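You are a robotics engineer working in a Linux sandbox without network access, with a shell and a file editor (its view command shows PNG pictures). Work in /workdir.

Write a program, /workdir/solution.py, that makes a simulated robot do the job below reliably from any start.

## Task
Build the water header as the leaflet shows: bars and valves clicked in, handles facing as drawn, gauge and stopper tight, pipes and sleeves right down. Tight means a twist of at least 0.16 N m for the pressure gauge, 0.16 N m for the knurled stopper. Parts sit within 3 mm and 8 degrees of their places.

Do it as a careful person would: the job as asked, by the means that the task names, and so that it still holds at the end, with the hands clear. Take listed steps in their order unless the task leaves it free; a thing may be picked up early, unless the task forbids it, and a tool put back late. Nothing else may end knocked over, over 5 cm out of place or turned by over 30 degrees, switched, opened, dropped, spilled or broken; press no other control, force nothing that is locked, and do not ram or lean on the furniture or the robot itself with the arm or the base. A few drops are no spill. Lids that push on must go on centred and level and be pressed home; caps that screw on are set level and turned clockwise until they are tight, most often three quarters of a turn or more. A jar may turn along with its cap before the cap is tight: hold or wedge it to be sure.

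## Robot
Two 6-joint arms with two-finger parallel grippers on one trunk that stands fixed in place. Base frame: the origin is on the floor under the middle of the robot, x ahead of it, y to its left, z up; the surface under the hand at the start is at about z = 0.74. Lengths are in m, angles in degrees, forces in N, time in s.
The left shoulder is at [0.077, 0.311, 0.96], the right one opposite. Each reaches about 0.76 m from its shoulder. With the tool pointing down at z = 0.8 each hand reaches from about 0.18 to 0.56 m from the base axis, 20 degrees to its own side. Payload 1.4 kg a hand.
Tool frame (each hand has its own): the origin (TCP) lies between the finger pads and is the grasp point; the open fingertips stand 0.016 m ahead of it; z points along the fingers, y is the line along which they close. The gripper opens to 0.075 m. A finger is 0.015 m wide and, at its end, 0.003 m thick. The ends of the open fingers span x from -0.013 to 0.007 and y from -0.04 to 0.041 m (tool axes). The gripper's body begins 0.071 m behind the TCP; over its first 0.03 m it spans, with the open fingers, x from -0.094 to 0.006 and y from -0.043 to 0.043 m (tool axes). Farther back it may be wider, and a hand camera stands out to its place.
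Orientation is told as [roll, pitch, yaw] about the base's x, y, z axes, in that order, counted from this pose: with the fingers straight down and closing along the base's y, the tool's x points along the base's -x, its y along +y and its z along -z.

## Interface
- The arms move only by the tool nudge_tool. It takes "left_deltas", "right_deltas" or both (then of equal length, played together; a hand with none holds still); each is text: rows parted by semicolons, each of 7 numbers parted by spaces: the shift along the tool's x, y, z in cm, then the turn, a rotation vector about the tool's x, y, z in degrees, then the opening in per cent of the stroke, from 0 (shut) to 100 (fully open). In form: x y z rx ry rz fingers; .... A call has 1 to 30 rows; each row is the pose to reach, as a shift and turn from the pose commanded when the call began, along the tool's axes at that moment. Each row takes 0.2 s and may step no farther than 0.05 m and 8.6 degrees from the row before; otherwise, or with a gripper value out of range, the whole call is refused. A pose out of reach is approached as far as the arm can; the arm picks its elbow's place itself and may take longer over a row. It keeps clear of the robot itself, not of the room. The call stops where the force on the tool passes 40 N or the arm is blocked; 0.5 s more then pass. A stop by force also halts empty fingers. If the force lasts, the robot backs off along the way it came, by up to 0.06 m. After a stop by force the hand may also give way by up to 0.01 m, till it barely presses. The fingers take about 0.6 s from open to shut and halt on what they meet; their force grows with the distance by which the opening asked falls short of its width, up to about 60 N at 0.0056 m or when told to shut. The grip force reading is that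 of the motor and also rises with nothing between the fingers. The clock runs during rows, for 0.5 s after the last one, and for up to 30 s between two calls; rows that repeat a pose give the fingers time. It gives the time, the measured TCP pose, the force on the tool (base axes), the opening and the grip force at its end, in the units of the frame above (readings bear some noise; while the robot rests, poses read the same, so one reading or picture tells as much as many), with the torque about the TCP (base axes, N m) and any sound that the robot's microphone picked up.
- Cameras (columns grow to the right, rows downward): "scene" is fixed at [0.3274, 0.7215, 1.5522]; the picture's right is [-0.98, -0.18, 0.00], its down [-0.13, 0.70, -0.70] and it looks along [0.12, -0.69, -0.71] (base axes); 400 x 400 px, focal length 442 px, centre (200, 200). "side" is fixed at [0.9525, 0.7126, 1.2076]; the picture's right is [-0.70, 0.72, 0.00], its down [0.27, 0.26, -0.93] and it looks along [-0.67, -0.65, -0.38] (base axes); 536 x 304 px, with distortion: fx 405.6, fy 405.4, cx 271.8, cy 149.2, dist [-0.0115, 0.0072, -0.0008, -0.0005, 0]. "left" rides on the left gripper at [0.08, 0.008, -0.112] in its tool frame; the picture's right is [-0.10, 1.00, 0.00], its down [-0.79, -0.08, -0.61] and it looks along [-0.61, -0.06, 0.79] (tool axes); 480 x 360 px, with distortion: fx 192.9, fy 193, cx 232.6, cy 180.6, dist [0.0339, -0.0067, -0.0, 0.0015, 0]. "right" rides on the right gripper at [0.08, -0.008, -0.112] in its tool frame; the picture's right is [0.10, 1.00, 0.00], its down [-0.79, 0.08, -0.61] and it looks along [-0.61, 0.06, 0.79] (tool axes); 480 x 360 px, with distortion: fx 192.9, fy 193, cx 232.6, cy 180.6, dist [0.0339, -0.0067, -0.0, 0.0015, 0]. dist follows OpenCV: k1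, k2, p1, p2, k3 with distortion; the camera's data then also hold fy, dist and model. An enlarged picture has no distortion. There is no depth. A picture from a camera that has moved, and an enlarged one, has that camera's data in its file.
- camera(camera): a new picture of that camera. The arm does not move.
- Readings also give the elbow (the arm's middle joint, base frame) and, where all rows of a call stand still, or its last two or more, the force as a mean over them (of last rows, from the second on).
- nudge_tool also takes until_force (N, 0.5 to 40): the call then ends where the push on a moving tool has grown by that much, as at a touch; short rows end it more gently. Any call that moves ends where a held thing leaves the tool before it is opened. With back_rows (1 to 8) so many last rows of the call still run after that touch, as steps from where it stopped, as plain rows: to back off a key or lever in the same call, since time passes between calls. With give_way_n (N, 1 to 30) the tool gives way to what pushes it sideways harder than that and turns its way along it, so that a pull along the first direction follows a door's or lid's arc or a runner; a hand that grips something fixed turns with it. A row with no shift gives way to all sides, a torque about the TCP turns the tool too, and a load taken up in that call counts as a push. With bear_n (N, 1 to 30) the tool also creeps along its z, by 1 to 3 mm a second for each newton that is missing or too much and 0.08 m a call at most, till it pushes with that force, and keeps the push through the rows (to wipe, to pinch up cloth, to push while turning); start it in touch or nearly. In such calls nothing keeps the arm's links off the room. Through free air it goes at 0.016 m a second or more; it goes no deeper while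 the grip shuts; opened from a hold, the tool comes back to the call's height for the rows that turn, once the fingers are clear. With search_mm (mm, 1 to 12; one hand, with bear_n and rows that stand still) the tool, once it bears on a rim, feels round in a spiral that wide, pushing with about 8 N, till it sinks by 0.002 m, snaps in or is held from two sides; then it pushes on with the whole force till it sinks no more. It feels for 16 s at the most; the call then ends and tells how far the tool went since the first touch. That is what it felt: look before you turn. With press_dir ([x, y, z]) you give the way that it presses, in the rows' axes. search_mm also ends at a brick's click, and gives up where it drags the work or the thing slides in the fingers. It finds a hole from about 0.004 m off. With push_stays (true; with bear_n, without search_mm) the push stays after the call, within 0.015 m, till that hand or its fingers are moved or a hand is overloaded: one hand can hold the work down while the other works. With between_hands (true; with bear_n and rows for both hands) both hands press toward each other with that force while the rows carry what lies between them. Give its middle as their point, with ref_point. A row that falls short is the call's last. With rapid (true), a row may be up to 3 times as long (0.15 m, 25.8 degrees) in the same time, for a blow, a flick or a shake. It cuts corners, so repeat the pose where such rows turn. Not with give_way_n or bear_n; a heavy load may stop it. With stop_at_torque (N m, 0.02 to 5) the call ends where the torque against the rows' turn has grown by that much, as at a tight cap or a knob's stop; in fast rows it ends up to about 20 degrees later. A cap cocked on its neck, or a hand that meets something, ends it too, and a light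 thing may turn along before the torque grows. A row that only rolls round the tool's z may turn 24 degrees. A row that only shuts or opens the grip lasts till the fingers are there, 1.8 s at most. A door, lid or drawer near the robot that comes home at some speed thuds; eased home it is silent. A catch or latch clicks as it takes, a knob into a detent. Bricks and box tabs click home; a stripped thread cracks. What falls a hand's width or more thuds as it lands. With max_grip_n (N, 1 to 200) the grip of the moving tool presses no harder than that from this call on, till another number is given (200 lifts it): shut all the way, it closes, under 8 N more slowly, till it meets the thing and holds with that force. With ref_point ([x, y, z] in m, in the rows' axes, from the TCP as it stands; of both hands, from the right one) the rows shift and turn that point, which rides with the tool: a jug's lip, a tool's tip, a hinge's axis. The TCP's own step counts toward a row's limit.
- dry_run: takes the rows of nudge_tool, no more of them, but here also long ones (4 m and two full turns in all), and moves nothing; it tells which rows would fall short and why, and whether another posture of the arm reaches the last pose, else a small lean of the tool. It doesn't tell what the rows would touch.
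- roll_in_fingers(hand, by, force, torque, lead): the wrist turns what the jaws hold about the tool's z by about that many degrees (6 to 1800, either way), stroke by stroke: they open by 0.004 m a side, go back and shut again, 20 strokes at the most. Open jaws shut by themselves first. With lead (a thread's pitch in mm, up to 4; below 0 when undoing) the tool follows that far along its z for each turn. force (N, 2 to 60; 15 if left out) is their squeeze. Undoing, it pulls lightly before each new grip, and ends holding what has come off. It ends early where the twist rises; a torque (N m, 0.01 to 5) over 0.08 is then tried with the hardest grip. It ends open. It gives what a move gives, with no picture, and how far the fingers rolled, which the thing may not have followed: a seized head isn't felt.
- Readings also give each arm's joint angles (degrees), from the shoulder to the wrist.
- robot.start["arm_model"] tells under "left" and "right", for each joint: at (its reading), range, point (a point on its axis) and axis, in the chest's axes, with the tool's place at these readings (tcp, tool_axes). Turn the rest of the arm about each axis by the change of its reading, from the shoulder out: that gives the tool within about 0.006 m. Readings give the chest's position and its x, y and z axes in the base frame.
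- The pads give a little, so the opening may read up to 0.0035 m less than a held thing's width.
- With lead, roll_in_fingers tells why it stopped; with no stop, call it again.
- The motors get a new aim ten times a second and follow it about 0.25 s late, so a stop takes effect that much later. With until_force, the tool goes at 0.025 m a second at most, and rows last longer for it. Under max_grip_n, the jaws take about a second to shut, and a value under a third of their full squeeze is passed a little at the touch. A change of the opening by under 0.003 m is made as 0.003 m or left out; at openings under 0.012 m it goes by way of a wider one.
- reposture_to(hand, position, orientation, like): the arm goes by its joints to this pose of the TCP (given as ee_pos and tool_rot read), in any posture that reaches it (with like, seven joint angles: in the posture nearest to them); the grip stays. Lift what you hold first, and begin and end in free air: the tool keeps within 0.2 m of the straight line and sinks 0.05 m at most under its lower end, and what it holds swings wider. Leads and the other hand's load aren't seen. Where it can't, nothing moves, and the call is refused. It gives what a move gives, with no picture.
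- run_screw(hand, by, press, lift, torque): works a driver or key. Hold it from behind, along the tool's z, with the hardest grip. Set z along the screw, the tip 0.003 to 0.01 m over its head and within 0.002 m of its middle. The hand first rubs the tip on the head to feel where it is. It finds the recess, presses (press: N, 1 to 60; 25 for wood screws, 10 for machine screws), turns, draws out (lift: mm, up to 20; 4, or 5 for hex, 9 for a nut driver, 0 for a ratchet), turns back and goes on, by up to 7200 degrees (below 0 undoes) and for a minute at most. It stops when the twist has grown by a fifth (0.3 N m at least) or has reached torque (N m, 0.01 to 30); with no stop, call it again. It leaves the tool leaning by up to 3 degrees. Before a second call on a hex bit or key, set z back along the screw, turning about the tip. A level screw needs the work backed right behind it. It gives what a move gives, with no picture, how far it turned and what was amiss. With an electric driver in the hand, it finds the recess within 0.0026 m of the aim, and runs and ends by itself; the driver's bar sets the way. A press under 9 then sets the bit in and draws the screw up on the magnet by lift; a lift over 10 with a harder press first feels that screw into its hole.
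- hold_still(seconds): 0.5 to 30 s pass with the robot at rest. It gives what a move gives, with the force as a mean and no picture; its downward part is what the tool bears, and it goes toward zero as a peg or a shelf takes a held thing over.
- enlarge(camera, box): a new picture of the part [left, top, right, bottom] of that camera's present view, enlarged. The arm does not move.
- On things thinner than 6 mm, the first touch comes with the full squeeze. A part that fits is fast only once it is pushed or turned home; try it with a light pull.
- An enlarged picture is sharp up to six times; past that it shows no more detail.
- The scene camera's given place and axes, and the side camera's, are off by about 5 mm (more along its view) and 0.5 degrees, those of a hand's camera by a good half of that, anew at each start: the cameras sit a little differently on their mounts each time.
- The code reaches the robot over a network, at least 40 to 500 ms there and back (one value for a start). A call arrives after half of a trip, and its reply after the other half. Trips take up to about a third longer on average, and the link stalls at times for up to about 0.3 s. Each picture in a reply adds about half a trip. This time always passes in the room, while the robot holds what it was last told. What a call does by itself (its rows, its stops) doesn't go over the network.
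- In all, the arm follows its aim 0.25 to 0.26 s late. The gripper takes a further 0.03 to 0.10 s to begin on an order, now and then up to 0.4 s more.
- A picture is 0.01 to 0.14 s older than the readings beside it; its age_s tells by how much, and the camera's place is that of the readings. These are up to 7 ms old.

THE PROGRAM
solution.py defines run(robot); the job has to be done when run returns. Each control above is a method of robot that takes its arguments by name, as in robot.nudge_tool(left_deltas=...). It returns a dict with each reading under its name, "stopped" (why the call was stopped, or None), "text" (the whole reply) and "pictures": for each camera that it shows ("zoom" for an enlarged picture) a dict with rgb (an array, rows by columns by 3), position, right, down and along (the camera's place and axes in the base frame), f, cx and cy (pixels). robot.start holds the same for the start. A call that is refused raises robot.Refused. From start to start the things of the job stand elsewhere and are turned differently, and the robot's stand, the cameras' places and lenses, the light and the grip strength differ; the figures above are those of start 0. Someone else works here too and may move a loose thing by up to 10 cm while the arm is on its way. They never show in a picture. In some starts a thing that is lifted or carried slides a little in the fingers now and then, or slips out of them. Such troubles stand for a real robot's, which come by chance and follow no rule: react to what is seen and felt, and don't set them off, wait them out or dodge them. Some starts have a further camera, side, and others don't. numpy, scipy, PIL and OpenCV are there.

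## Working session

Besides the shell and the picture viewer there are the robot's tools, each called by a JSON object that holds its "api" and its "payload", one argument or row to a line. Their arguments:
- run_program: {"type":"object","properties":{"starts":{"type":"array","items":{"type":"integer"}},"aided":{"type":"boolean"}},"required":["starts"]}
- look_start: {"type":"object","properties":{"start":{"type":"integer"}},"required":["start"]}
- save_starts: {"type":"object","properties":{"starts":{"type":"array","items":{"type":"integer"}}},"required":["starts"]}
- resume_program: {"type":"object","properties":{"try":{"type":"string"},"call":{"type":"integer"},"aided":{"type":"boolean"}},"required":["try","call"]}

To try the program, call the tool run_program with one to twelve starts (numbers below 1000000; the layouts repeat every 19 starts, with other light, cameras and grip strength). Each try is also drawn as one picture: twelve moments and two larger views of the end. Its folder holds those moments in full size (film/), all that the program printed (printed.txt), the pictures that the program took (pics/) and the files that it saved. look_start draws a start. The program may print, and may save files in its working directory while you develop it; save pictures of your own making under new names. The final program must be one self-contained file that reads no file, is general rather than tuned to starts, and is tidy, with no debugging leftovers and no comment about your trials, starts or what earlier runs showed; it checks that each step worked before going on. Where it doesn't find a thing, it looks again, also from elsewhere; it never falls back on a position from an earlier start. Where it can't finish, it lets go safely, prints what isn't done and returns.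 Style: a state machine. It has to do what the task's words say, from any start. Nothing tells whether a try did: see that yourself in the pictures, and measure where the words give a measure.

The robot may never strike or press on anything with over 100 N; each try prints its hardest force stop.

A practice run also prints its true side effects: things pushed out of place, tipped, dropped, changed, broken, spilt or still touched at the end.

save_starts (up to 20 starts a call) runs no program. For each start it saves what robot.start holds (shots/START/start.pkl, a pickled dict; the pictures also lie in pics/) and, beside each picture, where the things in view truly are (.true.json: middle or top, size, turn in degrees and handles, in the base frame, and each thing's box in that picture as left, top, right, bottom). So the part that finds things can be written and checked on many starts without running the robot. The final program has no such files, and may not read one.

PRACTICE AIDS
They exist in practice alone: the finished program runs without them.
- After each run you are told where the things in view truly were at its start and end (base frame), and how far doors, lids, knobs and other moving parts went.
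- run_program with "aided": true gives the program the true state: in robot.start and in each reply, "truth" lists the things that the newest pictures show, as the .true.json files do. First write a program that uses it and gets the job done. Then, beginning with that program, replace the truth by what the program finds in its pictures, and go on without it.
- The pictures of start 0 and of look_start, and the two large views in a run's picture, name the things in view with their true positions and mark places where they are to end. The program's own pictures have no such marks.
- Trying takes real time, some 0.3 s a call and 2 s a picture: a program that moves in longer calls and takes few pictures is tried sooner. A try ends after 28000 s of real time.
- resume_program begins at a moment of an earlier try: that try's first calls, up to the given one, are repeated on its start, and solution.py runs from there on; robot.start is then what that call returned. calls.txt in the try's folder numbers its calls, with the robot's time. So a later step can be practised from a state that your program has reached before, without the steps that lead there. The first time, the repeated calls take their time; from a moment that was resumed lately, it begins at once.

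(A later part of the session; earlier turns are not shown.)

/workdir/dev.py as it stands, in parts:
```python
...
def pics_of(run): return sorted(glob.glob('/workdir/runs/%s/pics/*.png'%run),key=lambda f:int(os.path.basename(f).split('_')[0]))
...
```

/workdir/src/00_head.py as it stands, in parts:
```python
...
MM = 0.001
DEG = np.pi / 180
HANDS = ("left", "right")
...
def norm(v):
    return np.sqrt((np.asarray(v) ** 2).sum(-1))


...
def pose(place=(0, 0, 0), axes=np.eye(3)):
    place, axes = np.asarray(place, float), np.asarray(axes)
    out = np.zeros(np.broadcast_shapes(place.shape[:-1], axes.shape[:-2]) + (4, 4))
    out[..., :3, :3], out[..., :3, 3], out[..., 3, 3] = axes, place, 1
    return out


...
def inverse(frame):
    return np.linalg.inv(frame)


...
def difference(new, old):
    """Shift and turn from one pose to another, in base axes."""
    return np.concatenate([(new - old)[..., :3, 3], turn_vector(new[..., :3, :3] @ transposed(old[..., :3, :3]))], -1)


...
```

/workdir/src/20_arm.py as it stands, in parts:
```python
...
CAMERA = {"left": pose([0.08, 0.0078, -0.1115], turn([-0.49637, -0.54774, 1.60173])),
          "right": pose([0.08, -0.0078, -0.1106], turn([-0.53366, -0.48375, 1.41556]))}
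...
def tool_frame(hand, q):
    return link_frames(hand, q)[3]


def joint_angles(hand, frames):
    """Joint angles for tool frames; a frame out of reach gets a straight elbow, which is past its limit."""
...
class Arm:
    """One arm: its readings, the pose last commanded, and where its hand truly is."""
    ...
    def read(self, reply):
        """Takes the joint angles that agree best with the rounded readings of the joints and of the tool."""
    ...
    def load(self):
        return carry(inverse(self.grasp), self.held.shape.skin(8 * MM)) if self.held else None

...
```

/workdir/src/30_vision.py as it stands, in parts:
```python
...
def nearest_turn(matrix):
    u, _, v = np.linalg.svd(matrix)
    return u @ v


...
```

```bash
cd /workdir && cat src/42_kinds.py src/15_shapes.py
```

```text
# ---------------------------------------------------------------- the parts and how they are held

BACK_OFF, LIFT = 35 * MM, 40 * MM
SPINS = spun(np.arange(24) * 15 * DEG)


@dataclass(frozen=True)
class Fitting:
    """How a part goes into its seat.

    depth: from the mouth to home; play: how far it may be off at the mouth;
    levers: how much its turns about x, y and z count toward that; pushes: the forces to try.
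    """
    depth: float
    play: float
    levers: tuple
    pushes: tuple = ()
    threaded: bool = False


@dataclass
class Kind:
    """A kind of part.

    holds: the places to grip, as rows of y, z, width, opening and depth in the fingers (mm), and a cost;
    they are round, but those at z = 0 are the top and the bottom of a bar;
    lean: how far from upright it may be let go and still right itself.
    """
    shape: Shape
    count: int
    weight: float
    squeeze: float
    holds: tuple
    lean: float
    fitting: Fitting

    @cached_property
    def grips(self):
        """Tool frames in the part's frame that touch it with the pads alone, with their widths, openings and costs."""
        scene, found = Scene([Body("", self.shape, pose())]), []
        tilts = np.arange(-125, 126, 5) if self.shape.round else np.r_[-120:20:10, 20:60:5, 60:121:10]
        spins = SPINS[:1] if self.shape.round else SPINS
        flats = pose(axes=turn(np.outer([-1, 1], np.pi / 2 * Y)))[:, None] @ SPINS[6::12]
        for y, z, width, opening, depth, cost in np.array(self.holds) * [MM, MM, MM, MM, MM, 1]:
            frames = leaning(0 * Z, 0.0, tilts * DEG) @ pose([4 * MM - depth / 4, 0, -depth])
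            frames = shifted((spins if z else flats).reshape(-1, 1, 4, 4) @ frames, [0, y, z]).reshape(-1, 4, 4)
            shut, ajar, wide = (scene.distance(carry(frames, hand_probes(gap)[:, :3])).min(1)
                                for gap in (width + MM, width + 8 * MM, opening))
            costs = cost + np.clip(1 - np.minimum(ajar, wide) / (3 * MM), 0, 1)
            keep = np.minimum(shut, wide) > 0
            found.append((frames[keep], np.full(keep.sum(), width), np.full(keep.sum(), opening), costs[keep]))
        return tuple(map(np.concatenate, zip(*found)))

    @cached_property
    def twins(self):
        """The frames, told in the part's own, in which it fills the same room; upside down ones come last."""
        if self.shape.reversible:
            return np.concatenate([SPINS, turned(SPINS, np.pi * Y, self.shape.middle)])
        return SPINS if self.shape.round else SPINS[:1]


CLIP = Fitting(18.5 * MM, 0.8 * MM, (0.02, 0.012, 0.09), (14, 22, 28, 34, 40))
THREAD = Fitting(10.3 * MM, 0.5 * MM, (0.015, 0.015, 0.002), threaded=True)
PORT = Fitting(13 * MM, 0.5 * MM, (0.012, 0.012, 0.008), (10, 18, 24, 30, 36))
BARB = Fitting(19.4 * MM, 0.6 * MM, (0.012, 0.012, 0.002), (8, 14, 20, 26, 32))
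SLIDE = Fitting(80 * MM, 0.28 * MM, (0.005, 0.005, 0.002))
COLD_HOLDS = ((-15, 25, 23.2, 39, 9, 0), (35, 25, 23.2, 39, 9, 0.7), (10, 0, 26.9, 43, 14, 0.5), (-45, 0, 26.9, 43, 9, 2))
HOT_HOLDS = ((10, 25, 23.2, 39, 9, 0), (60, 25, 23.2, 39, 9, 3), (-20, 0, 26.9, 43, 9, 0.5))
VALVE_HOLDS = ((0, 41, 23.6, 39, 3, 0), (0, 43, 23.6, 39, 9, 0.5), (0, 60, 11.2, 27, 9, 1.5), (0, 58, 11.2, 22, 12, 3),
               (0, 5, 14, 27, 11.5, 2), (0, 45, 23.6, 35, 12, 3))
PIPE_HOLDS = ((0, 40, 15.6, 32, 0, 0), (0, 62, 15.6, 32, 3, 0.3), (0, 62, 15.6, 27, 12, 2.5))
GAUGE_HOLDS = ((0, 32, 46.6, 62, 4, 0), (0, 33, 46.6, 62, 9, 0.5))
STOPPER_HOLDS = ((0, 24, 27.4, 43, 6, 0), (0, 24, 27.4, 43, 10, 0.5), (0, 22.5, 27.4, 39, 12, 2.5))
SLEEVE_HOLDS = ((0, 12, 18.6, 34, 10, 0), (0, 9, 18.6, 34, 11.5, 0.5), (0, 8, 18.6, 29, 12.5, 2.5))
KINDS = {"cold bar": Kind(BARS[BLUE], 1, 4.4, 200, COLD_HOLDS, 20 * DEG, CLIP),
         "hot bar": Kind(BARS[RED], 1, 3.5, 200, HOT_HOLDS, 20 * DEG, CLIP),
         "blue pipe": Kind(PIPES[BLUE], 3, 0.1, 40, PIPE_HOLDS, 0, BARB),
         "red pipe": Kind(PIPES[RED], 2, 0.1, 40, PIPE_HOLDS, 0, BARB),
         "blue valve": Kind(VALVES[BLUE], 3, 0.8, 200, VALVE_HOLDS, 0, PORT),
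         "red valve": Kind(VALVES[RED], 2, 0.8, 200, VALVE_HOLDS, 0, PORT),
         "gauge": Kind(GAUGE, 1, 0.8, 30, GAUGE_HOLDS, 0, THREAD),
         "stopper": Kind(STOPPER, 1, 0.5, 30, STOPPER_HOLDS, 0, THREAD),
         "sleeve": Kind(SLEEVE, 5, 0.1, 25, SLEEVE_HOLDS, 22 * DEG, SLIDE)}


class Seat:
    """A place for a part, on the board or on the part in another seat; stage is its step in the leaflet."""

    def __init__(self, name, stage, base, place):
        self.name, self.stage, self.base, self.place = name, stage, base, pose(np.array(place) * MM)
        self.fitting, self.part, self.failures = KINDS[name].fitting, None, 0
        self.fast = self.done = False

    @property
    def carrier(self):
        return self.base.part if isinstance(self.base, Seat) else self.base

    @property
    def ready(self):
        return not isinstance(self.base, Seat) or self.base.done

    @property
    def home(self):
        return self.carrier.frame @ self.place

    def sunk(self, depth):
        """The frame of a part that has gone so far into the mouth."""
        return self.home @ pose((self.fitting.depth - depth) * Z)

    def target(self, part, depth):
        """Where a part should be when it is so far in; a round one may keep its spin."""
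        return self.sunk(depth) @ spun(self.spin(part.frame) * part.shape.round)

    def depth(self, part):
        return -carry(inverse(self.sunk(0)), part.frame[:3, 3])[2]

    def aside(self, part):
        return norm(carry(inverse(self.home), part.frame[:3, 3])[:2])

    def spin(self, frame):
        """How far a frame is turned about the seat's axis."""
        axes = self.home[:3, :3].T @ frame[:3, :3]
        return np.arctan2(axes[1, 0] - axes[0, 1], axes[0, 0] + axes[1, 1])

    def entered(self, part):
        return self.depth(part) > 3 * MM and self.aside(part) < 2.5 * MM

    @property
    def filled(self):
        """Whether its part is seen to be right down, upright and facing as it should."""
        part = self.part
        return (self.entered(part) and self.depth(part) > self.fitting.depth - 1.6 * MM
                and angle_between(part.frame[:3, 2], Z) < 6.5 * DEG
                and (part.shape.round or abs(self.spin(part.frame)) < 5.5 * DEG))


def leaflet(board):
    """The seats in the order of the leaflet's steps; within a step the rear row comes first."""
    seats = []
    for colour, bar, plug, hue in ((RED, "hot bar", "stopper", "red"), (BLUE, "cold bar", "gauge", "blue")):
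        clips = Seat(bar, 1, board, (BAR_ROW[colour], 0, BAR_SEAT[colour] + 13.5))
        seats += [clips, Seat(plug, 2, clips, (0, 30 - BAR_HALF[colour], 18.5))]
        for y in port_places(colour):
            port = Seat(hue + " valve", 3, clips, (0, y, 15))
            barb = Seat(hue + " pipe", 4, port, (0, 0, 48))
            seats += [port, barb, Seat("sleeve", 5, barb, (0, 0, 0))]
    return sorted(seats, key=lambda seat: seat.stage)


@dataclass
class Move:
    """An arm takes a part, thought of as being at the frame start, by a grip, and brings it to the frame end.

    stand is the frame in which the part comes to rest on the bench; it is None if the move ends in the seat.
    """
    cost: float
    arm: Arm
    part: Body
    start: np.ndarray
    grip: np.ndarray
    width: float
    opening: float
    end: np.ndarray
    stand: np.ndarray
    column: int


class Spot:
    """Frames at which a part may be taken or let go, and what that costs for each arm and grip."""

    def __init__(self, planner, frames, extra=0.0, stand=None, exact=False):
        self.planner, self.frames, self.extra, self.stand = planner, frames, extra, stand
        self.assess(exact)

    def assess(self, exact):
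        self.exact, self.table = exact, self.planner.costs(self.frames, exact)
        self.giving = (self.table + np.reshape(self.extra, (-1, 1))).min(0)
        self.taking = self.table[:len(self.planner.kind.twins[:len(SPINS)])].min(0)

    def frame(self, column):
        return self.frames[(self.table[:, column] + self.extra).argmin()]


class Planner:
    """Chooses the arms, the grips and the stopovers on the bench that take a part to its seat."""

    STOPOVER = 4.0

    def __init__(self, cell, part, shunned):
        self.cell, self.part, self.kind, self.shunned = cell, part, KINDS[part.name], shunned
        self.scene = Scene([body for body in cell.things if body is not part])

    def costs(self, frames, exact):
        """For each frame of the part, the cost of each arm's grips; unless exact, only the bench is in the way."""
        grips, _, openings, costs = self.kind.grips
        table = np.full((len(frames), len(self.cell.arms), len(grips)), np.inf)
        for opening in np.unique(openings):
            rows, columns = np.nonzero((frames[:, 2, :3] @ grips[:, :3, 2].T < -0.25) & (openings == opening))
            tools, probes = frames[rows] @ grips[columns], hand_probes(opening)
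            above = (tools[:, 2, :3] @ probes[:, :3].T - probes[:, 3]).min(1) + tools[:, 2, 3] - BENCH_Z
            for i, arm in enumerate(self.cell.arms):
                some = np.nonzero(above > 0)[0]
                cost = self.grip_costs(arm, tools[some], above[some], opening if exact else None)
                table[rows[some], i, columns[some]] = cost + costs[columns[some]]
        return table.reshape(len(frames), -1)

    def grip_costs(self, arm, tools, room, opening):
        q = arm.model.joints(tools)
        free = slack(q)
        if opening:
            backed = tools @ pose(-BACK_OFF * Z)
            for frames in (backed, shifted(tools, LIFT * Z)):
                free = np.minimum(free, slack(arm.model.joints(frames)) + 2 * DEG)
            for frames, allowance in ((tools, 0), (backed, 3 * MM)):
                some = (free > 5 * DEG) & (room > 0)
                room[some] = np.minimum(room[some], clearances(arm, frames[some], opening, self.scene) - allowance)
        cost = (4 * np.clip(1 - room / (9 * MM), 0, 1) ** 2 + 4 * np.clip(1 - free / (25 * DEG), 0, 1) ** 2
                + (1 + tools[:, 2, 2]) + 0.3 * abs(q[:, 4:]).sum(1))
        for other, tool in self.shunned:
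            if other is arm and len(tools):
                gaps = difference(tools, tool)
                cost += 3 * (norm(gaps[:, :3]) < 0.03) * np.clip(1 - norm(gaps[:, 3:]) / (30 * DEG), 0, 1)
        return np.where((free > 5 * DEG) & (room > 0), cost, np.inf)

    def stations(self, posture, leans):
        """Free places on the bench before the board where the part can rest in a posture, and be let go with leans."""
        shape, twins, spots = self.kind.shape, self.kind.twins[:len(SPINS)], []
        axes = np.concatenate([pose(axes=posture) @ twins @ pose(axes=turn(lean * Y)) for lean in leans])
        axes = shifted(axes, np.outer(-carry(axes, shape.hull)[..., 2].min(1), Z))
        extra = np.repeat(1.0 * np.array(leans, bool), len(twins))
        for place in self.cell.front_places():
            for spin in SPINS[:1] if shape.round and posture[2, 2] > 0.9 else SPINS[::2]:
                frames = shifted(spin @ axes, place)
                points = carry(frames[0], shape.skin(8 * MM)) * [1, 1, 0] + (BENCH_Z + 0.02) * Z
                if within(points, self.cell.region()).all() and self.scene.distance(points).min() > 0.019:
                    spots.append(Spot(self, frames, extra, frames[0]))
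        return spots

    def stopovers(self, frame):
        """The stations for the part when upright and, if it is lying at a frame, when it lies like that."""
        lean, postures = self.kind.lean, self.kind.shape.postures
        present = postures[(postures[:, 2] @ frame[2, :3]).argmax()]
        return (self.stations(np.eye(3), (0, lean, -lean) if lean else (0,))
                + (self.stations(present, (0,)) if present[2, 2] < 0.9 else []))

    def goal(self, seat, depth):
        """The spot at which the hand has the part so deep in its seat; it counts double, as the work is done there."""
        spot = Spot(self, seat.sunk(depth) @ self.kind.twins[:len(SPINS)], exact=True)
        if seat.fitting.threaded:
            spot.table = np.mean([np.roll(spot.table, i, 0) for i in range(4)], 0)
        spot.table = 2 * spot.table
        spot.giving = spot.table.min(0)
        return spot

    def move(self, seat):
        """The first move on the cheapest way to a seat, or to the bench if there is none; None if there is no way."""
        start = Spot(self, self.part.frame @ self.kind.twins, exact=True)
        taking = start.table.min(0)
        ends = [] if seat is None else [self.goal(seat, 8 * MM if seat.fitting is SLIDE else seat.fitting.depth)]
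        direct = min([(taking + end.giving).min() for end in ends], default=np.inf)
        spots = self.stopovers(self.part.frame) if direct > self.STOPOVER + 3 and np.isfinite(taking).any() else []
        while True:
            cost, column, way = self.cheapest(taking, spots, ends or spots)
            if not np.isfinite(cost):
                return None
            if all(spot.exact for spot in way):
                break
            for spot in way:
                if not spot.exact:
                    spot.assess(True)
        return self.made(cost, column, start.frame(column), way[0])

    def made(self, cost, column, start, spot):
        grips, widths, openings, _ = self.kind.grips
        side, index = divmod(column, len(grips))
        return Move(cost, self.cell.arms[side], self.part, start, grips[index], widths[index], openings[index],
                    spot.frame(column), spot.stand, column)

    def regrip(self, seat):
        """A move that takes hold of a part that is in its seat but not home; None if there is none."""
        goal = self.goal(seat, seat.depth(self.part))
        column, twins = goal.giving.argmin(), self.part.frame @ self.kind.twins[:len(SPINS)]
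        start = twins[norm(difference(twins, goal.frame(column))[:, 3:]).argmin()]
        return self.made(goal.giving[column], column, start, goal) if np.isfinite(goal.giving[column]) else None

    def retreat(self, move):
        """A move that is under way, changed to end at a free place on the bench, or else where it began."""
        spots = sorted(self.stopovers(move.start), key=lambda spot: spot.giving[move.column])[:6]
        for spot in spots:
            spot.assess(True)
        spots = [spot for spot in spots if np.isfinite(spot.giving[move.column])]
        if not spots:
            return replace(move, end=move.start, stand=move.start)
        return self.made(move.cost, move.column, move.start, min(spots, key=lambda spot: spot.giving[move.column]))

    def cheapest(self, taking, spots, ends):
        """The cost, the first grip and the spots of the cheapest way with three stopovers at most."""
        if not ends:
            return np.inf, 0, []
        table = np.array([end.giving for end in ends])
        ahead, ways = table.min(0), [[ends[i]] for i in table.argmin(0)]
        takings, givings = np.array([spot.taking for spot in spots]), np.array([spot.giving for spot in spots])
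        for _ in range(3 if spots else 0):
            onward = takings + ahead
            table = givings + onward.min(1)[:, None] + self.STOPOVER
            nexts, better = onward.argmin(1), table.min(0) < ahead
            ways = [[spots[i]] + ways[nexts[i]] if gain else way for i, gain, way in zip(table.argmin(0), better, ways)]
            ahead = np.minimum(ahead, table.min(0))
        column = (taking + ahead).argmin()
        return (taking + ahead)[column], column, ways[column]
# ---------------------------------------------------------------- the things of the job (mm)

BAR_HALF = {BLUE: 110, RED: 85}
BAR_ROW = {BLUE: -40.5, RED: 51.3}
BAR_SEAT = {BLUE: 22, RED: 42}
HOLE_DEPTH = 12 * MM


def board_shape():
    solids = [box(WOOD, (-95, 95), (-149.8, 149.8), (0, 11.7))]
    solids += [rod(STEEL, 4, (11.7, 13), at=(x, y, 0), crisp=0.5) for x in (-83, 83) for y in (-138, 138)]
    for colour, half in BAR_HALF.items():
        x, seat = BAR_ROW[colour], BAR_SEAT[colour]
        for side, wall in ((1, 4), (-1, 18.2)):
            ys = (side * (half - 17), side * (half + 5))
            solids.append(box(colour, (x - 18.6, x + 18.6), ys, (11.7, seat)))
            solids += [box(colour, (x + s * 15, x + s * 18.2), ys, (seat, seat + 18.5)) for s in (-1, 1)]
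            solids.append(box(colour, (x - 15, x + 15), (side * (half + 1), ys[1]), (seat, seat + wall)))
    return Shape(solids)


def port_places(colour):
    return np.arange(BAR_HALF[colour] - 25, 50 - BAR_HALF[colour], -50)


def bar_shape(colour):
    half = BAR_HALF[colour]
    return Shape([box(BRASS, (-13.3, 13.3), (0.7 - half, half - 0.7), (-13.3, 13.6)),
                  rod(BRASS, 9, (half - 0.7, half + 9.3), Y), rod(colour, 11.4, (half + 9.3, half + 24.4), Y),
                  box(colour, (-13.6, 13.6), (-24.5, 24.5), (-8.5, 8.5), 0.5),
                  nut(STEEL, 21.9, (13.6, 28.7), 30 - half), nut(SHADE, 11.5, (28.7, 28.8), 30 - half)]
                 + [rod(BRASS, 11.6, (13.6, 28), at=(0, y, 0), bore=8) for y in port_places(colour)])


def valve_shape(colour):
    return Shape([rod(COPPER, 7, (0, 13)), nut(BRASS, 21.3, (13, 20)),
                  rod(BRASS, 11.8, (20, 42), crisp=0.6), rod(BRASS, 11.4, (42, 47.8)),
                  rod(BRASS, 5.6, (47.8, 66)), rod(BRASS, 4.5, (66, 67.4), crisp=0.5),
                  rod(STEEL, 3, (-19, -10), X, (0, 0, 31.7), crisp=0.5),
                  box(colour, (-23.1, -18.5), (-14.2, 14.2), (26.7, 36.7))])


BOARD = board_shape()
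BARS = {colour: bar_shape(colour) for colour in (RED, BLUE)}
VALVES = {colour: valve_shape(colour) for colour in (RED, BLUE)}
PIPES = {colour: Shape([rod(colour, 7.8, (0, 80), bore=5.7)]) for colour in (RED, BLUE)}
SLEEVE = Shape([rod(COPPER, 9.3, (0, 15.8), bore=8.2)])
STOPPER = Shape([rod(BRASS, 5.8, (0, 10.3)), rod(BRASS, 9.3, (10.3, 15)), rod(BRASS, 13.7, (15, 30))])
GAUGE = Shape([rod(BRASS, 6.5, (0, 12)), rod(BRASS, 8, (12, 20), crisp=0.3), rod(DARK, 23.3, (20, 41.7)),
               rod(PALE, 21.3, (41.7, 41.9))])
PARTS_TRAY = Shape([box(WOOD, (-100, 110), (-125, 125), (0, 15.7))]
                   + [rod(SHADE, 7.5, (15.7, 15.8), at=(0, y, 0)) for y in range(-100, 101, 50)]
                   + [rod(SHADE, 6.5, (15.7, 15.8), at=(75, y, 0)) for y in (-50, 50)])
PIPE_TRAY = Shape([box(WOOD, (-105, 105), (-125, 125), (0, 15.7))])
FULL_PIPE_TRAY = Shape(PIPE_TRAY.solids + [rod(RED if y < 0 else BLUE, 7.8, (15.7, 95.7), at=(75, y, 0))
                                           for y in range(-100, 101, 50)])
LEAFLET = Shape([block(PAPER, [(x, y, z) for x, z in ((2, 5), (152, 264), (152, 5)) for y in (-210, 210)])])
UNKNOWN = Shape([box(ANY, (-35, 35), (-35, 35), (-15, 45), 0)])
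BENCH_TOP = Shape([box(BENCH, (0, 1100), (-700, 800), (-40, 0), 0)])
RACK = Shape([box(BLUE, (-70, 450), (-900, -580), (-200, 700), 0)])
BOARD_SPAN = np.array([[-0.095, -0.14], [0.095, 0.14]])
BENCH_SPAN = np.array([[-0.33, -0.58], [0.36, 0.58]])


def finger_shape(side):
    """One finger, with its pad in the plane y = 0 of the tool frame."""
    levels = ((15.7, 5.4, -6.5, 0, 2.8), (-8, 4.7, -25.8, 0.3, 7.4), (-39, 6.3, -57.4, 3.3, 18.4),
              (-54, 6.5, -94, 3.3, 23), (-68, 6.5, -94, 3.3, 23))
    return Shape([block(DARK, [(x, side * y, z) for z, front, back, inner, outer in levels[i:i + 2]
                               for x in (front, back) for y in (inner, outer)], float(i < 2)) for i in range(4)])


FINGERS = {side: finger_shape(side) for side in (-1, 1)}
PALM = Shape([box(DARK, (-94, 7), (-43, 43), (-86, -58), 0), rod(DARK, 31, (-195, -86), at=(-44, 0, 0), crisp=0)])
CAMERA_BOX = Shape([box(DARK, (-15, 98), (-20, 20), (-137, -119), 0)])
WRIST_MOTOR = Shape([rod(DARK, 34, (-98, 0), X, crisp=0), box(DARK, (-70, 35), (-35, 35), (-105, -25), 0)])
LINKS = [Shape([rod(PALE, 42, (-30, length + 30), crisp=0)]) for length in (264, 252)]
TRUNK = Shape([box(DARK, (-150, 150), (-420, 420), (780, 905), 0), rod(DARK, 45, (900, 1600), crisp=0)])
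```

```bash
cd /workdir && cat dev.py | head -80; ls runs/041_start40 runs/041_start40/pics | head -40; sed -n 1,80p src/30_vision.py
```

```text
"""dev helpers: exec(open('/workdir/dev.py').read())"""
import glob, json, pickle, os, time, sys
for _f in sorted(glob.glob('/workdir/src/*.py')): exec(compile(open(_f).read(),_f,'exec'))
np.set_printoptions(precision=2,suppress=True,linewidth=170)
def load_pic(f):
    c=json.load(open(f[:-4]+'.json')); c['rgb']=cv2.imread(f)[...,::-1]; return c
def draw(view,bodies,k=1,outline=None,text=''):
    im=cv2.resize(np.clip(view.rgb[...,::-1],0,255).astype('u1'),None,fx=k,fy=k,interpolation=cv2.INTER_CUBIC)
    o=outline or Outline(view,Scene(bodies),np.ones(len(bodies),bool))
    sh=getattr(o,'share',np.ones(len(o.points)))
    for p,s in zip((o.pixels+.5)*k-.5,sh):
        cv2.circle(im,(int(p[0]*16),int(p[1]*16)),10,(0,255,0) if s>.4 else (255,0,255),-1,cv2.LINE_AA,4)
    cv2.putText(im,text,(3,12),0,.42,(255,255,0))
    return im
def sheet(ims,cols,out='/workdir/tmp/m.png'):
    h=max(i.shape[0] for i in ims); w=max(i.shape[1] for i in ims); M=np.zeros((-(-len(ims)//cols)*h,cols*w,3),'u1')
    for k,i in enumerate(ims): r,c=divmod(k,cols); M[r*h:r*h+i.shape[0],c*w:c*w+i.shape[1]]=i
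    cv2.imwrite(out,M)
def load_sv(n):
    start,rec=pickle.load(open('/workdir/data/sv/%d.pkl'%n,'rb'))
    for r in rec: r[2]['rgb']=cv2.imdecode(r[2]['rgb'],1)
    return start,rec
class Replay:
    def __init__(s,start): s.start=start; s.pic=None
    def camera(s,camera): return {'pictures':{camera:s.pic}}
def replay(n,cls=None):
    start,rec=load_sv(n); c=(cls or Cell)(Replay(start)); V={'fingers':[],'survey':[],'leaflet':[],'leafzoom':[]}; q0=[a.q for a in c.arms]
    for a in c.arms: a.take(a.model.joints(leaning(np.array([.27,SHOULDER[a.hand][1]*1.47,1.0]),SHOULDER[a.hand][1]*1.4,0))); a.parked=a.q
    for tag,h,p,w,_ in rec:
        a=c.arms[h=='right']; c.robot.pic=p; a.width=w; V[tag].append(c.snap(a)); a.take(a.parked)
        if tag=='fingers' and len(V[tag])%2==0: c.calibrate_camera(a,V[tag][-2:])
    return c,V
def yawed(x,y,z,a): return pose([x,y,z],turn(Z*a*DEG))
def shape_of(n):
    col=RED if('red' in n or 'hot' in n) else BLUE
    return PIPES[col] if 'pipe' in n else SLEEVE if 'sleeve' in n else BARS[col] if 'bar' in n else VALVES[col]
TRUTH=pickle.load(open('/workdir/data/truth.pkl','rb'))
def crops(views,things,body,k=4,n=6,size=160):
    out=[]
    for v in sorted(views,key=lambda v:-v.still().sight(body))[:n]:
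        v=v.still(); p,d=v.project(body.middle); r=1.25*body.shape.size*v.f/d+3; s=size/(2*r)
        M=np.array([[s,0,size/2-s*p[0]],[0,s,size/2-s*p[1]]]); im=cv2.warpAffine(np.clip(v.rgb[...,::-1],0,255).astype('u1'),M,(size,size),flags=cv2.INTER_CUBIC)
        B=things+([] if body in things else [body]); o=Outline(v,Scene(B),np.array([b is body for b in B])); o.measure(np.zeros(len(o.points))); sh=o.match(np.zeros(len(o.points)),1.3*o.step+.15*MM*o.scale)[1]
        for q,x in zip(o.pixels@M[:,:2].T+M[:,2],sh): cv2.circle(im,(int(q[0]*16),int(q[1]*16)),12,(0,255,0) if x>.4 else (255,0,255),-1,cv2.LINE_AA,4)
        out.append(np.ascontiguousarray(im[::-1,::-1]))
    while len(out)<n: out.append(np.zeros((size,size,3),'u1'))
    cv2.putText(out[0],'%s %.2f'%(body.name,body.support),(2,10),0,.38,(255,255,255))
    return out
def with_debug():
    g=globals(); exec(compile(open('/workdir/debug.py').read(),'debug.py','exec'),g); DBG.pics=False; g['log']=print
def pics_of(run): return sorted(glob.glob('/workdir/runs/%s/pics/*.png'%run),key=lambda f:int(os.path.basename(f).split('_')[0]))
def view_of(c,f):
    p=load_pic(f); p['rgb']=np.ascontiguousarray(p['rgb'])
    a=min(c.arms,key=lambda a:norm(SHOULDER[a.hand]-p['position'])) if 'hand' not in p else c.arms[p['hand']=='right']
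    c.robot=Replay({}); c.robot.pic=p; return c.snap(a)
def tune(make,params,cases,steps=(.8,.4,.2)):
    """cases: list of (views, others, frame, cov); coordinate search on the support"""
    params=dict(params)
    def score(p):
        sh=make(**p); tot=[]
        for V,others,F,cov in cases:
            b=Body('x',sh,F,cov); f=Fit(V,others+[b],[b]).run(0,2 if cov is not None else 0)
            if cov is None: f.observe(f.cov,0); f.settle(0*f.moved,(1.3,))
            tot.append(sum((o.length*o.match(np.zeros(len(o.points)),.8*o.step+.1*MM*o.scale)[1]).sum() for o in f.outlines)/b.seen)
        return np.mean(tot)
    best=score(params)
    for st in steps:
        for k in params:
            for sg in (1,-1):
                while True:
                    p=dict(params); p[k]=round(p[k]+sg*st,2); s=score(p)
                    if s>best: best,params=s,p
                    else: break
        print(round(best,3),params,flush=True)
    return params
runs/041_start40:
calls.txt
ck
film
film.png
fit
log.txt
pics
printed.txt
solution.py
trace.pkl

runs/041_start40/pics:
295_zoom.json
295_zoom.png
298_right.json
298_right.png
299_zoom.json
299_zoom.png
301_left.json
301_left.png
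302_zoom.json
302_zoom.png
303_zoom.json
303_zoom.png
305_zoom.json
305_zoom.png
306_zoom.json
306_zoom.png
310_zoom.json
310_zoom.png
311_zoom.json
311_zoom.png
313_zoom.json
313_zoom.png
314_zoom.json
314_zoom.png
317_zoom.json
317_zoom.png
318_zoom.json
# ---------------------------------------------------------------- pictures

def colour_features(rgb):
    """Redness, blueness and brightness on log scales."""
    logs = np.log(np.maximum(rgb, 0) + np.float32(8))
    return np.stack([logs[..., 0] - logs[..., 1], logs[..., 2] - logs[..., 1], logs.mean(-1)], -1)


class View:
    """A picture without distortion, and the pose of the camera on its mount."""

    def __init__(self, picture, mount=None):
        self.f, self.centre = picture["f"], np.array([picture["cx"], picture["cy"]]) - 0.5
        self.rgb = np.asarray(picture["rgb"], np.float32)
        self.size = np.array(self.rgb.shape[1::-1])
        if "dist" in picture:
            lens, ideal = (np.array([[self.f, 0, self.centre[0]], [0, fy, self.centre[1]], [0, 0, 1]])
                           for fy in (picture["fy"], self.f))
            maps = cv2.initUndistortRectifyMap(lens, np.array(picture["dist"], float), None, ideal,
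                                               tuple(self.size), cv2.CV_32FC1)
            self.rgb = cv2.remap(self.rgb, *maps, cv2.INTER_CUBIC, borderMode=cv2.BORDER_REPLICATE)
        self.frame = pose(picture["position"], nearest_turn(np.c_[picture["right"], picture["down"], picture["along"]]))
        self.mount, self.tint, self.blurred, self.hidden = mount, np.zeros(3), {}, None

    @property
    def eye(self):
        return self.frame[:3, 3]

    def project(self, points):
        local = (points - self.eye) @ self.frame[:3, :3]
        depth = np.maximum(local[..., 2], 1e-4)
        return local[..., :2] * (self.f / depth)[..., None] + self.centre, depth

    def rays(self, pixels):
        flat = (pixels - self.centre) / self.f
        return unit(np.concatenate([flat, np.ones_like(flat[..., :1])], -1)) @ self.frame[:3, :3].T

    def holds(self, pixels, margin=3):
        return ((pixels > margin) & (pixels < self.size - 1 - margin)).all(-1)

    def shows(self, pixels):
        """Whether pixels lie in the picture and aren't hidden by the robot."""
        columns, rows = np.clip(pixels, 0, self.size - 1).astype(int).T
        return self.holds(pixels) & ~self.hidden[rows, columns]

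    def sight(self, body):
        """How well a still shows a body: the part of it that is in the picture, times its scale there."""
        pixels, depth = self.project(carry(body.frame, body.shape.swatches[0]))
        return self.shows(pixels).mean() * self.f / norm(body.middle - self.eye)

    def mask(self, solids, margin):
        """The pixels that are covered by the hulls of some sets of points."""
        mask = np.zeros(self.size[::-1], np.uint8)
        for points in solids:
            pixels, depth = self.project(points)
            if (depth > 0.01).sum() > 2:
                hull = cv2.convexHull(np.clip(pixels[depth > 0.01], -5000, 5000).round().astype(np.int32))
                cv2.fillConvexPoly(mask, hull, 1)
        return cv2.dilate(mask, np.ones((2 * margin + 1,) * 2, np.uint8)) > 0

    def still(self):
        """A copy that no longer rides on the arm."""
        still = copy(self)
        still.mount = None
        return still

    def box_round(self, points):
        """A box of the picture's proportions that holds some points, or None if they aren't in view."""
        pixels = self.project(np.asarray(points))[0]
        if not self.holds(pixels.mean(0), 10):
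            return None
        low, high = pixels.min(0) - 8, pixels.max(0) + 8
        half = self.size / 2 * np.clip(((high - low) / self.size).max(), 1 / 5, 0.7)
        middle = np.clip((low + high) / 2, half + 1, self.size - half - 1)
        return [int(n) for n in np.r_[middle - half, middle + half]]

    def sample(self, pixels, blur):
        blur = round(2 * blur) / 2 + 0.2
        if blur not in self.blurred:
            self.blurred[blur] = cv2.GaussianBlur(self.rgb, (0, 0), blur)
```

```bash
cd /workdir && cat S TR; head -30 runs/041_start40/calls.txt | cut -c1-200; cat runs/041_start40/log.txt | cut -c1-220 | head -60
```

```text
#!/usr/bin/env python
"""S run [from [to]] : compact log. env V=1 shows watches"""
import sys,glob,re,os
V=int(os.environ.get('V',0)); a=int(sys.argv[2]) if len(sys.argv)>2 else 0; b=int(sys.argv[3]) if len(sys.argv)>3 else 1e9
for f in sorted(glob.glob('/workdir/runs/%s*/log.txt'%sys.argv[1])):
    out=['== '+f.split('/')[-2]]; w=0
    for l in open(f):
        m=re.match(r'\[(\d+) (\d+)s r(\d+)\] (.*)',l)
        if not m: out.append(l.rstrip()[:160]); continue
        n,t,r,s=int(m[1]),m[2],m[3],m[4].strip()
        if not a<=n<=b: continue
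        k=s.split()[0]
        def add(x): out[-1]+=' '+x
        def num(x): return re.sub(r'(?<![\d])0\.','.',x).replace('-.0 ','0 ')
        if k=='PICK':
            p=re.match(r'PICK (.*?)\((.*?)\) (.)\w+ cost (\S+) (w\d+) at .*? az (\S+) tilt (\S+) -> .*? az (\S+) tilt (\S+) (\w+)',s)
            out.append('%d %ss %s(%s) %s c%s %s %s/%s>%s/%s%s:'%(n,t,*p.groups()[:9],'' if p[10]=='seat' else ' BENCH'))
        elif k in('CHOOSE','ENTER','SET_DOWN','CHECK','CALIBRATE'): 
            if V and k in('ENTER','CHECK'): add('%s@%d'%(k[0],n))
        elif k=='FASTEN': add('|F@%d'%n)
        elif k=='watch':
            p=re.match(r'watch sup (\S+) xy (\S+) (\S+) depth (\S+) rot (\S+) (\S+) (\S+)(?: land (\S+) (\S+))?',s); w+=1
            if V>1: out.append(num('  %d s%s (%s %s d%s r%s %s %s)'%(n,*p.groups()[:7])+(' L%s %s'%p.groups()[7:] if p[8] else '')))
            elif V: add(num('L(%s %s)'%p.groups()[7:] if p[8] else '(%s %s d%s)'%p.groups()[1:4]))
            elif after: add(num('(%s %s d%s)'%p.groups()[1:4]))
            else: add('.')
        elif k=='track':
            if V>1: out.append('  %d '%n+num(re.sub(r' +',' ',s)))
            elif V or float(re.search(r'sup (\S+)',s)[1])<.45: add('t'+num(re.search(r'sup (\S+)',s)[1]))
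        elif k=='swing': add('v' if float(s.split()[1])>0 else '^')
        elif k=='shove': add('P'+s.split()[1]+('!' if 'None' not in s else ''))
        elif k=='stroke': add(num('%s:%s'%(s.split()[4],s.split()[6])))
        elif k=='call':
            x=s.split('|')[1]
            for key,short in(('heard: ',None),('blocked','BLK'),('out of reach','OOR'),('passed','FORCE')):
                if key in x: add(short or re.search(r'heard: ([^/]*)',x)[1].strip().upper())
            if not re.search('heard|blocked|out of reach',x): add('{%d %s}'%(n,x[:110]))
        elif k in('approach','clasp'):
            if V>1: out.append('  %d '%n+num(re.sub(r' +',' ',s)))
        elif k=='parts': out.append('  parts '+(s[6:] if V else ' '.join(x for x in re.findall(r'\w[\w ]*\(.*?\)\d+',s[6:]) if int(x.split(')')[1])<25 or ' t0)' not in x)+' '+s[s.index('MISSING'):]))
        elif k=='examine': add(num('EX '+re.sub(r'examine (\w)\w+ .*?sup (\S+) seen (\S+) xy (.*) depth (.*) rot (.*) filled (\w).*',r'\1 s\2/\3 (\4 d\5 r\6) \7',s)))
        else: out.append('%d %ss r%s %s'%(n,t,r,s[:150]))
        after=k in('swing','shove') and not s.startswith('swing -')
    print('\n'.join(out))
#!/usr/bin/env python
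"""TR run from to [who]"""
import pickle,sys,glob,numpy as np
np.set_printoptions(precision=1,suppress=True,linewidth=200,floatmode='fixed')
def load(run):
    f=open(glob.glob('/workdir/runs/%s*/trace.pkl'%run)[0],'rb'); out=[]
    while True:
        try: out.append(pickle.load(f))
        except EOFError: return out
D=np.pi/180
def s(v,p=1): return ' '.join('%*.*f'%(p+3,p,x) if abs(x)>=.5*10**-p else ' '*(p+2)+'.' for x in v/D)
if __name__=='__main__':
  for r in load(sys.argv[1]):
    if int(sys.argv[2])<=r['n']<=int(sys.argv[3]) and (len(sys.argv)<5 or r['who'] in sys.argv[4]):
        print(r['n'],r['hand'][0],r['who'][:5].ljust(5),'pk',s(r['aims'][0]-r['q0']) if r['who'] in('tap',) else ' '*29,'|mv',s(r['q1']-r['q0'],2),'|lag',s(r['aims'][-1]-r['q1']-r['droop']),*[t[:60] for t in r['text'] if 'time_s' not in t])
1 0.8 s reposture_to
2 2.6 s nudge_tool
3 2.6 s camera
4 5.1 s nudge_tool
5 5.2 s camera
6 7.2 s nudge_tool
7 7.3 s camera
8 8.6 s nudge_tool
9 8.6 s enlarge
10 9.7 s nudge_tool
11 9.8 s enlarge
12 13.0 s nudge_tool
13 13.8 s reposture_to
14 15.6 s nudge_tool
15 15.7 s camera
16 18.2 s nudge_tool
17 18.2 s camera
18 20.3 s nudge_tool
19 20.4 s camera
20 21.4 s nudge_tool
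21 21.5 s enlarge
22 22.9 s nudge_tool
23 23.0 s enlarge
24 26.5 s nudge_tool
25 28.2 s nudge_tool
26 31.2 s nudge_tool
27 31.3 s camera
28 33.3 s nudge_tool
29 33.4 s camera
30 36.0 s nudge_tool
[262 0s r439] ENTER
[265 314s r447]   track stopper sup 0.76 seen 114 in hand [-1.4 -1.  -1.2] mm [ 1.6  0.3 -0.7] deg
[269 319s r460]   watch sup 0.73/0.70 xy -4.4 4.6 depth -28.3 rot 0.0 -2.3 -0.0 land -10.06 1.59
[272 321s r464]   watch sup 0.61/0.67 xy -1.2 0.3 depth -13.4 rot 0.8 -0.9 0.0 land -4.13 -1.15
[277 325s r472]   watch sup 0.67/0.71 xy 2.9 1.7 depth -15.1 rot 0.9 -1.7 0.0 land -0.27 0.09
[278 326s r475]   swing 2.5 F [-0.1 -0.2  2.3]
[280 326s r476]   watch sup 0.58/0.63 xy -0.4 0.1 depth 1.0 rot 1.2 0.4 -0.0 
[284 329s r484]   watch sup 0.63/0.68 xy -1.6 -4.9 depth -9.2 rot -0.5 0.7 0.0 land -3.71 -5.96
[290 334s r495]   watch sup 0.59/0.70 xy 1.4 -0.3 depth -5.9 rot 0.3 -0.6 0.0 land 0.04 -0.96
[296 338s r504]   watch sup 0.61/0.69 xy 0.7 -0.7 depth -2.1 rot 0.0 -0.9 -0.0 land 0.18 -0.92
[297 340s r506]   swing -0.6 F [9.6 4.5 1.1]
[299 340s r508]   watch sup 0.69/0.69 xy 5.9 2.1 depth -29.7 rot 1.2 -3.8 0.0 land -0.14 -0.97
[303 342s r513]   watch sup 0.72/0.69 xy 4.9 2.3 depth -25.6 rot 1.1 -3.3 0.0 land -0.43 -0.38
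[308 345s r520]   watch sup 0.73/0.69 xy 4.7 1.6 depth -23.3 rot 0.7 -3.2 0.0 land -0.23 -0.84
[313 349s r527]   watch sup 0.74/0.69 xy 4.6 2.0 depth -23.6 rot 0.5 -3.4 0.0 land -0.37 -0.53
[314 350s r529]   swing 3.4 F [-3.1 -2.   0. ]
[316 350s r531]   watch sup 0.52/0.71 xy -0.3 -0.4 depth -7.5 rot 0.5 -1.8 -0.0 land -2.03 -1.24
[317 352s r535] *** SETBACK enough
[317 352s r535] END done 2 of 19
```

```bash
cd /workdir && cat > tmp/a1.py <<'E'
exec(open('/workdir/dev.py').read())
import importlib.machinery
TR=importlib.machinery.SourceFileLoader('TR','/workdir/TR').load_module()
tr=TR.load('041')
calls=open('runs/041_start40/calls.txt').read().split('\n')
print(calls[262:275])
fs=pics_of('041_start40'); print([os.path.basename(f) for f in fs])
print([(r['n'],r['hand'][0]) for r in tr])
for f in fs[:40]:
    p=json.load(open(f[:-4]+'.json'))
    F=pose(p["position"], nearest_turn(np.c_[p["right"], p["down"], p["along"]]))
    best=min(tr,key=lambda r:norm(difference(tool_frame(r['hand'],r['q1'])@CAMERA[r['hand']],F)*[1,1,1,.2,.2,.2]))
    h=best['hand']; M=inverse(tool_frame(h,best['q1']))@F
    d=difference(M,CAMERA[h])
    print(os.path.basename(f),best['n'],h[0],d[:3]/MM,d[3:]/DEG,(joint_angles(h,F@inverse(CAMERA[h]))-best['q1'])/DEG, (best['q1']/DEG).round())
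print(p)
E
python tmp/a1.py
```

```text
['263 314.2 s nudge_tool', '264 314.3 s camera', '265 314.6 s enlarge', '266 319.2 s nudge_tool', '267 319.3 s camera', '268 319.6 s enlarge', '269 319.7 s enlarge', '270 321.4 s nudge_tool', '271 321.5 s enlarge', '272 321.6 s enlarge', '273 322.8 s nudge_tool', '274 323.8 s nudge_tool', '275 324.9 s nudge_tool']
['295_zoom.png', '298_right.png', '299_zoom.png', '301_left.png', '302_zoom.png', '303_zoom.png', '305_zoom.png', '306_zoom.png', '310_zoom.png', '311_zoom.png', '313_zoom.png', '314_zoom.png', '317_zoom.png', '318_zoom.png', '324_zoom.png', '325_zoom.png', '330_zoom.png', '331_zoom.png', '333_zoom.png', '334_zoom.png', '337_zoom.png', '338_zoom.png', '342_zoom.png', '343_zoom.png', '347_zoom.png', '348_zoom.png', '351_zoom.png', '352_zoom.png']
[(263, 'r'), (266, 'l'), (270, 'r'), (273, 'r'), (274, 'r'), (275, 'r'), (278, 'r'), (281, 'r'), (282, 'r'), (285, 'r'), (286, 'r'), (287, 'r'), (288, 'r'), (291, 'r'), (292, 'r'), (293, 'r'), (294, 'r'), (297, 'r'), (300, 'r'), (301, 'r'), (304, 'r'), (305, 'r'), (306, 'r'), (309, 'r'), (310, 'r'), (311, 'r'), (314, 'r'), (317, 'r')]
295_zoom.png 278 r [ 153.9 -136.9  -19.4] [25.2 -1.8 54.2] [-32.7  -3.6  17.8 -16.8  12.5  24.2] [ 23.0  56.0  51.0  53.0 -10.0 -19.0]
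298_right.png 263 r [ 1.4 -0.8  0.4] [ 0.1 -0.1 -0.1] [-0.1 -0.4  0.9 -0.6 -0.0 -0.2] [ 24.0  51.0  54.0  52.0  -9.0 -19.0]
299_zoom.png 263 r [ 1.4 -0.8  0.4] [ 0.1 -0.1 -0.1] [-0.1 -0.4  0.9 -0.6 -0.0 -0.2] [ 24.0  51.0  54.0  52.0  -9.0 -19.0]
301_left.png 266 l [-0.0 -0.1 -0.4] [-0.1 -0.2  0.0] [-0.1 -0.1  0.2 -0.4 -0.2  0.0] [-34.0  37.0 124.0 -58.0  -6.0   1.0]
302_zoom.png 266 l [-0.1 -0.2 -0.3] [-0.1 -0.3  0.0] [-0.1 -0.1  0.2 -0.5 -0.2  0.0] [-34.0  37.0 124.0 -58.0  -6.0   1.0]
303_zoom.png 263 r [ 1.5 -0.8  0.4] [ 0.1 -0.1 -0.2] [-0.1 -0.4  1.0 -0.7 -0.0 -0.2] [ 24.0  51.0  54.0  52.0  -9.0 -19.0]
305_zoom.png 266 l [-0.3 -0.4  0.0] [-0.1 -0.4 -0.0] [-0.1 -0.0  0.3 -0.7 -0.2  0.0] [-34.0  37.0 124.0 -58.0  -6.0   1.0]
306_zoom.png 270 r [ 1.4 -0.6  0.1] [ 0.1 -0.1 -0.1] [-0.1 -0.4  1.0 -0.6 -0.0 -0.1] [ 23.0  54.0  51.0  53.0 -11.0 -20.0]
310_zoom.png 266 l [ 0.2 -0.5 -0.3] [-0.1 -0.4 -0.0] [-0.1 -0.0  0.3 -0.7 -0.2  0.0] [-34.0  37.0 124.0 -58.0  -6.0   1.0]
311_zoom.png 275 r [ 1.0 -0.4  0.5] [ 0.1 -0.1 -0.1] [-0.0 -0.3  0.8 -0.6  0.0 -0.1] [ 23.0  54.0  51.0  53.0 -10.0 -19.0]
313_zoom.png 266 l [ 0.6 -0.4 -0.5] [-0.1 -0.3 -0.0] [-0.1  0.0  0.4 -0.7 -0.2 -0.0] [-34.0  37.0 124.0 -58.0  -6.0   1.0]
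314_zoom.png 278 r [ 1.3 -0.5  0.5] [ 0.1 -0.1 -0.1] [-0.1 -0.4  0.9 -0.6  0.0 -0.1] [ 23.0  56.0  51.0  53.0 -10.0 -19.0]
317_zoom.png 266 l [ 1.1 -0.5 -0.7] [-0.1 -0.3 -0.0] [-0.1  0.1  0.4 -0.8 -0.2 -0.0] [-34.0  37.0 124.0 -58.0  -6.0   1.0]
318_zoom.png 282 r [ 1.3 -0.5  0.1] [ 0.2 -0.1 -0.1] [-0.1 -0.5  1.0 -0.6  0.1 -0.1] [ 23.0  56.0  49.0  56.0  -9.0 -19.0]
324_zoom.png 266 l [ 1.4 -0.8 -0.8] [-0.1 -0.2 -0.0] [-0.1  0.1  0.4 -0.7 -0.2 -0.0] [-34.0  37.0 124.0 -58.0  -6.0   1.0]
325_zoom.png 288 r [ 1.4 -0.5  0.3] [ 0.1 -0.1 -0.1] [-0.1 -0.4  0.9 -0.6  0.0 -0.1] [ 23.0  56.0  50.0  54.0 -11.0 -24.0]
330_zoom.png 266 l [ 2.0 -0.9 -1.1] [-0.1 -0.1 -0.0] [-0.1  0.2  0.5 -0.7 -0.2 -0.1] [-34.0  37.0 124.0 -58.0  -6.0   1.0]
331_zoom.png 294 r [ 1.4 -0.6  0.4] [ 0.0 -0.1 -0.1] [-0.1 -0.4  0.9 -0.6 -0.0 -0.2] [ 23.0  56.0  51.0  53.0 -11.0 -24.0]
333_zoom.png 266 l [ 2.1 -0.9 -1.3] [-0.1 -0.1 -0.0] [-0.2  0.2  0.5 -0.8 -0.2 -0.1] [-34.0  37.0 124.0 -58.0  -6.0   1.0]
334_zoom.png 297 r [ 1.5 -0.3 -0.1] [ 0.1 -0.0 -0.1] [-0.1 -0.5  0.9 -0.5  0.0 -0.2] [ 23.0  52.0  53.0  52.0 -11.0 -24.0]
337_zoom.png 266 l [ 2.4 -0.9 -1.5] [-0.1 -0.1 -0.0] [-0.2  0.2  0.6 -0.8 -0.2 -0.1] [-34.0  37.0 124.0 -58.0  -6.0   1.0]
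338_zoom.png 301 r [ 1.2 -0.3  0.3] [ 0.1 -0.1 -0.1] [-0.1 -0.3  0.8 -0.5  0.0 -0.1] [ 23.0  52.0  53.0  51.0 -11.0 -23.0]
342_zoom.png 266 l [ 2.7 -1.1 -1.7] [-0.1 -0.0 -0.0] [-0.2  0.2  0.6 -0.8 -0.2 -0.1] [-34.0  37.0 124.0 -58.0  -6.0   1.0]
343_zoom.png 306 r [ 1.5 -0.5  0.2] [ 0.1 -0.1 -0.1] [-0.1 -0.4  0.9 -0.6  0.0 -0.2] [ 23.0  52.0  54.0  51.0 -11.0 -24.0]
347_zoom.png 266 l [ 2.8 -1.1 -1.8] [-0.1  0.0 -0.0] [-0.2  0.2  0.6 -0.8 -0.3 -0.1] [-34.0  37.0 124.0 -58.0  -6.0   1.0]
348_zoom.png 311 r [ 1.6 -0.4  0.3] [ 0.1 -0.1 -0.1] [-0.1 -0.4  1.0 -0.6 -0.0 -0.2] [ 23.0  52.0  54.0  51.0 -11.0 -24.0]
351_zoom.png 266 l [ 2.9 -1.1 -1.8] [-0.1  0.0 -0.0] [-0.2  0.2  0.6 -0.8 -0.3 -0.1] [-34.0  37.0 124.0 -58.0  -6.0   1.0]
352_zoom.png 314 r [ 1.6 -0.6  0.6] [ 0.1 -0.0 -0.1] [-0.1 -0.3  0.9 -0.6  0.0 -0.2] [ 23.0  53.0  56.0  50.0 -11.0 -24.0]
{'position': [0.4751, -0.1766, 0.9272], 'right': [-0.8169, 0.576, -0.0282], 'down': [0.25, 0.3977, 0.8828], 'along': [0.5198, 0.7142, -0.4688], 'f': 965.4, 'cx': 233.2, 'cy': 396.0, 'age_s': 0.015}
```

{"api": "save_starts", "payload": {
  "starts": [40]
}}

```text
shots/40: start.pkl, pics/000_scene.true.json, pics/000_right.true.json, pics/000_left.true.json, pics/000_side.true.json
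```

```bash
cd /workdir && cat > tmp/a2.py <<'E'
exec(open('/workdir/dev.py').read())
for n in (40,0,1,2,3):
    s=pickle.load(open('shots/%d/start.pkl'%n,'rb'))
    for h in HANDS:
        a=Arm(h,s); p=s['pictures'][h]
        F=pose(p["position"], nearest_turn(np.c_[p["right"], p["down"], p["along"]]))
        d=difference(inverse(a.reading)@F,CAMERA[h]); print(n,h,d[:3]/MM,d[3:]/DEG)
import importlib.machinery
TR=importlib.machinery.SourceFileLoader('TR','/workdir/TR').load_module()
tr=TR.load('040_start40')
last={}
fs={int(os.path.basename(f).split('_')[0]):f for f in pics_of('040_start40')}
print(len(fs),list(fs)[:20])
out={'left':[],'right':[]}
for k,f in fs.items():
    p=json.load(open(f[:-4]+'.json'))
    F=pose(p["position"], nearest_turn(np.c_[p["right"], p["down"], p["along"]]))
    if 'scene' in f or 'side' in f: continue
    if k>140: break
    best=min(tr[:70],key=lambda r:norm(difference(tool_frame(r['hand'],r['q1'])@CAMERA[r['hand']],F)*[1,1,1,.2,.2,.2]))
    h=best['hand']; M=inverse(tool_frame(h,best['q1']))@F
    d=difference(M,CAMERA[h])
    print(os.path.basename(f),best['n'],h[0],d[:3]/MM,d[3:]/DEG,(best['q1']/DEG).round())
E
python tmp/a2.py
```

```text
40 left [ 0.57  0.   -0.08] [ 0.   -0.08 -0.1 ]
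40 right [ 0.75 -0.94 -0.  ] [-0.01 -0.13 -0.06]
0 left [-0.36  0.19  0.06] [0.01 0.09 0.09]
0 right [ 0.21  0.44 -0.05] [0.06 0.04 0.05]
1 left [-0.47  0.62  0.04] [ 0.01  0.04 -0.07]
1 right [0.03 0.53 0.07] [ 0.04  0.01 -0.03]
2 left [-0.21 -0.55 -0.11] [-0.05 -0.08  0.04]
2 right [-0.63 -0.23  0.21] [-0.02 -0.09  0.04]
3 left [-0.67 -0.01  0.  ] [-0.01  0.06 -0.03]
3 right [-0.14  0.44 -0.33] [-0.07  0.04 -0.02]Traceback (most recent call last):
  File "/workdir/tmp/a2.py", line 10, in <module>
    tr=TR.load('040_start40')
  File "/workdir/TR", line 6, in load
    f=open(glob.glob('/workdir/runs/%s*/trace.pkl'%run)[0],'rb'); out=[]
           ~~~~~~~~~~~~~~~~~~~~~~~~~~~~~~~~~~~~~~~~~~~~^^^
IndexError: list index out of range
```

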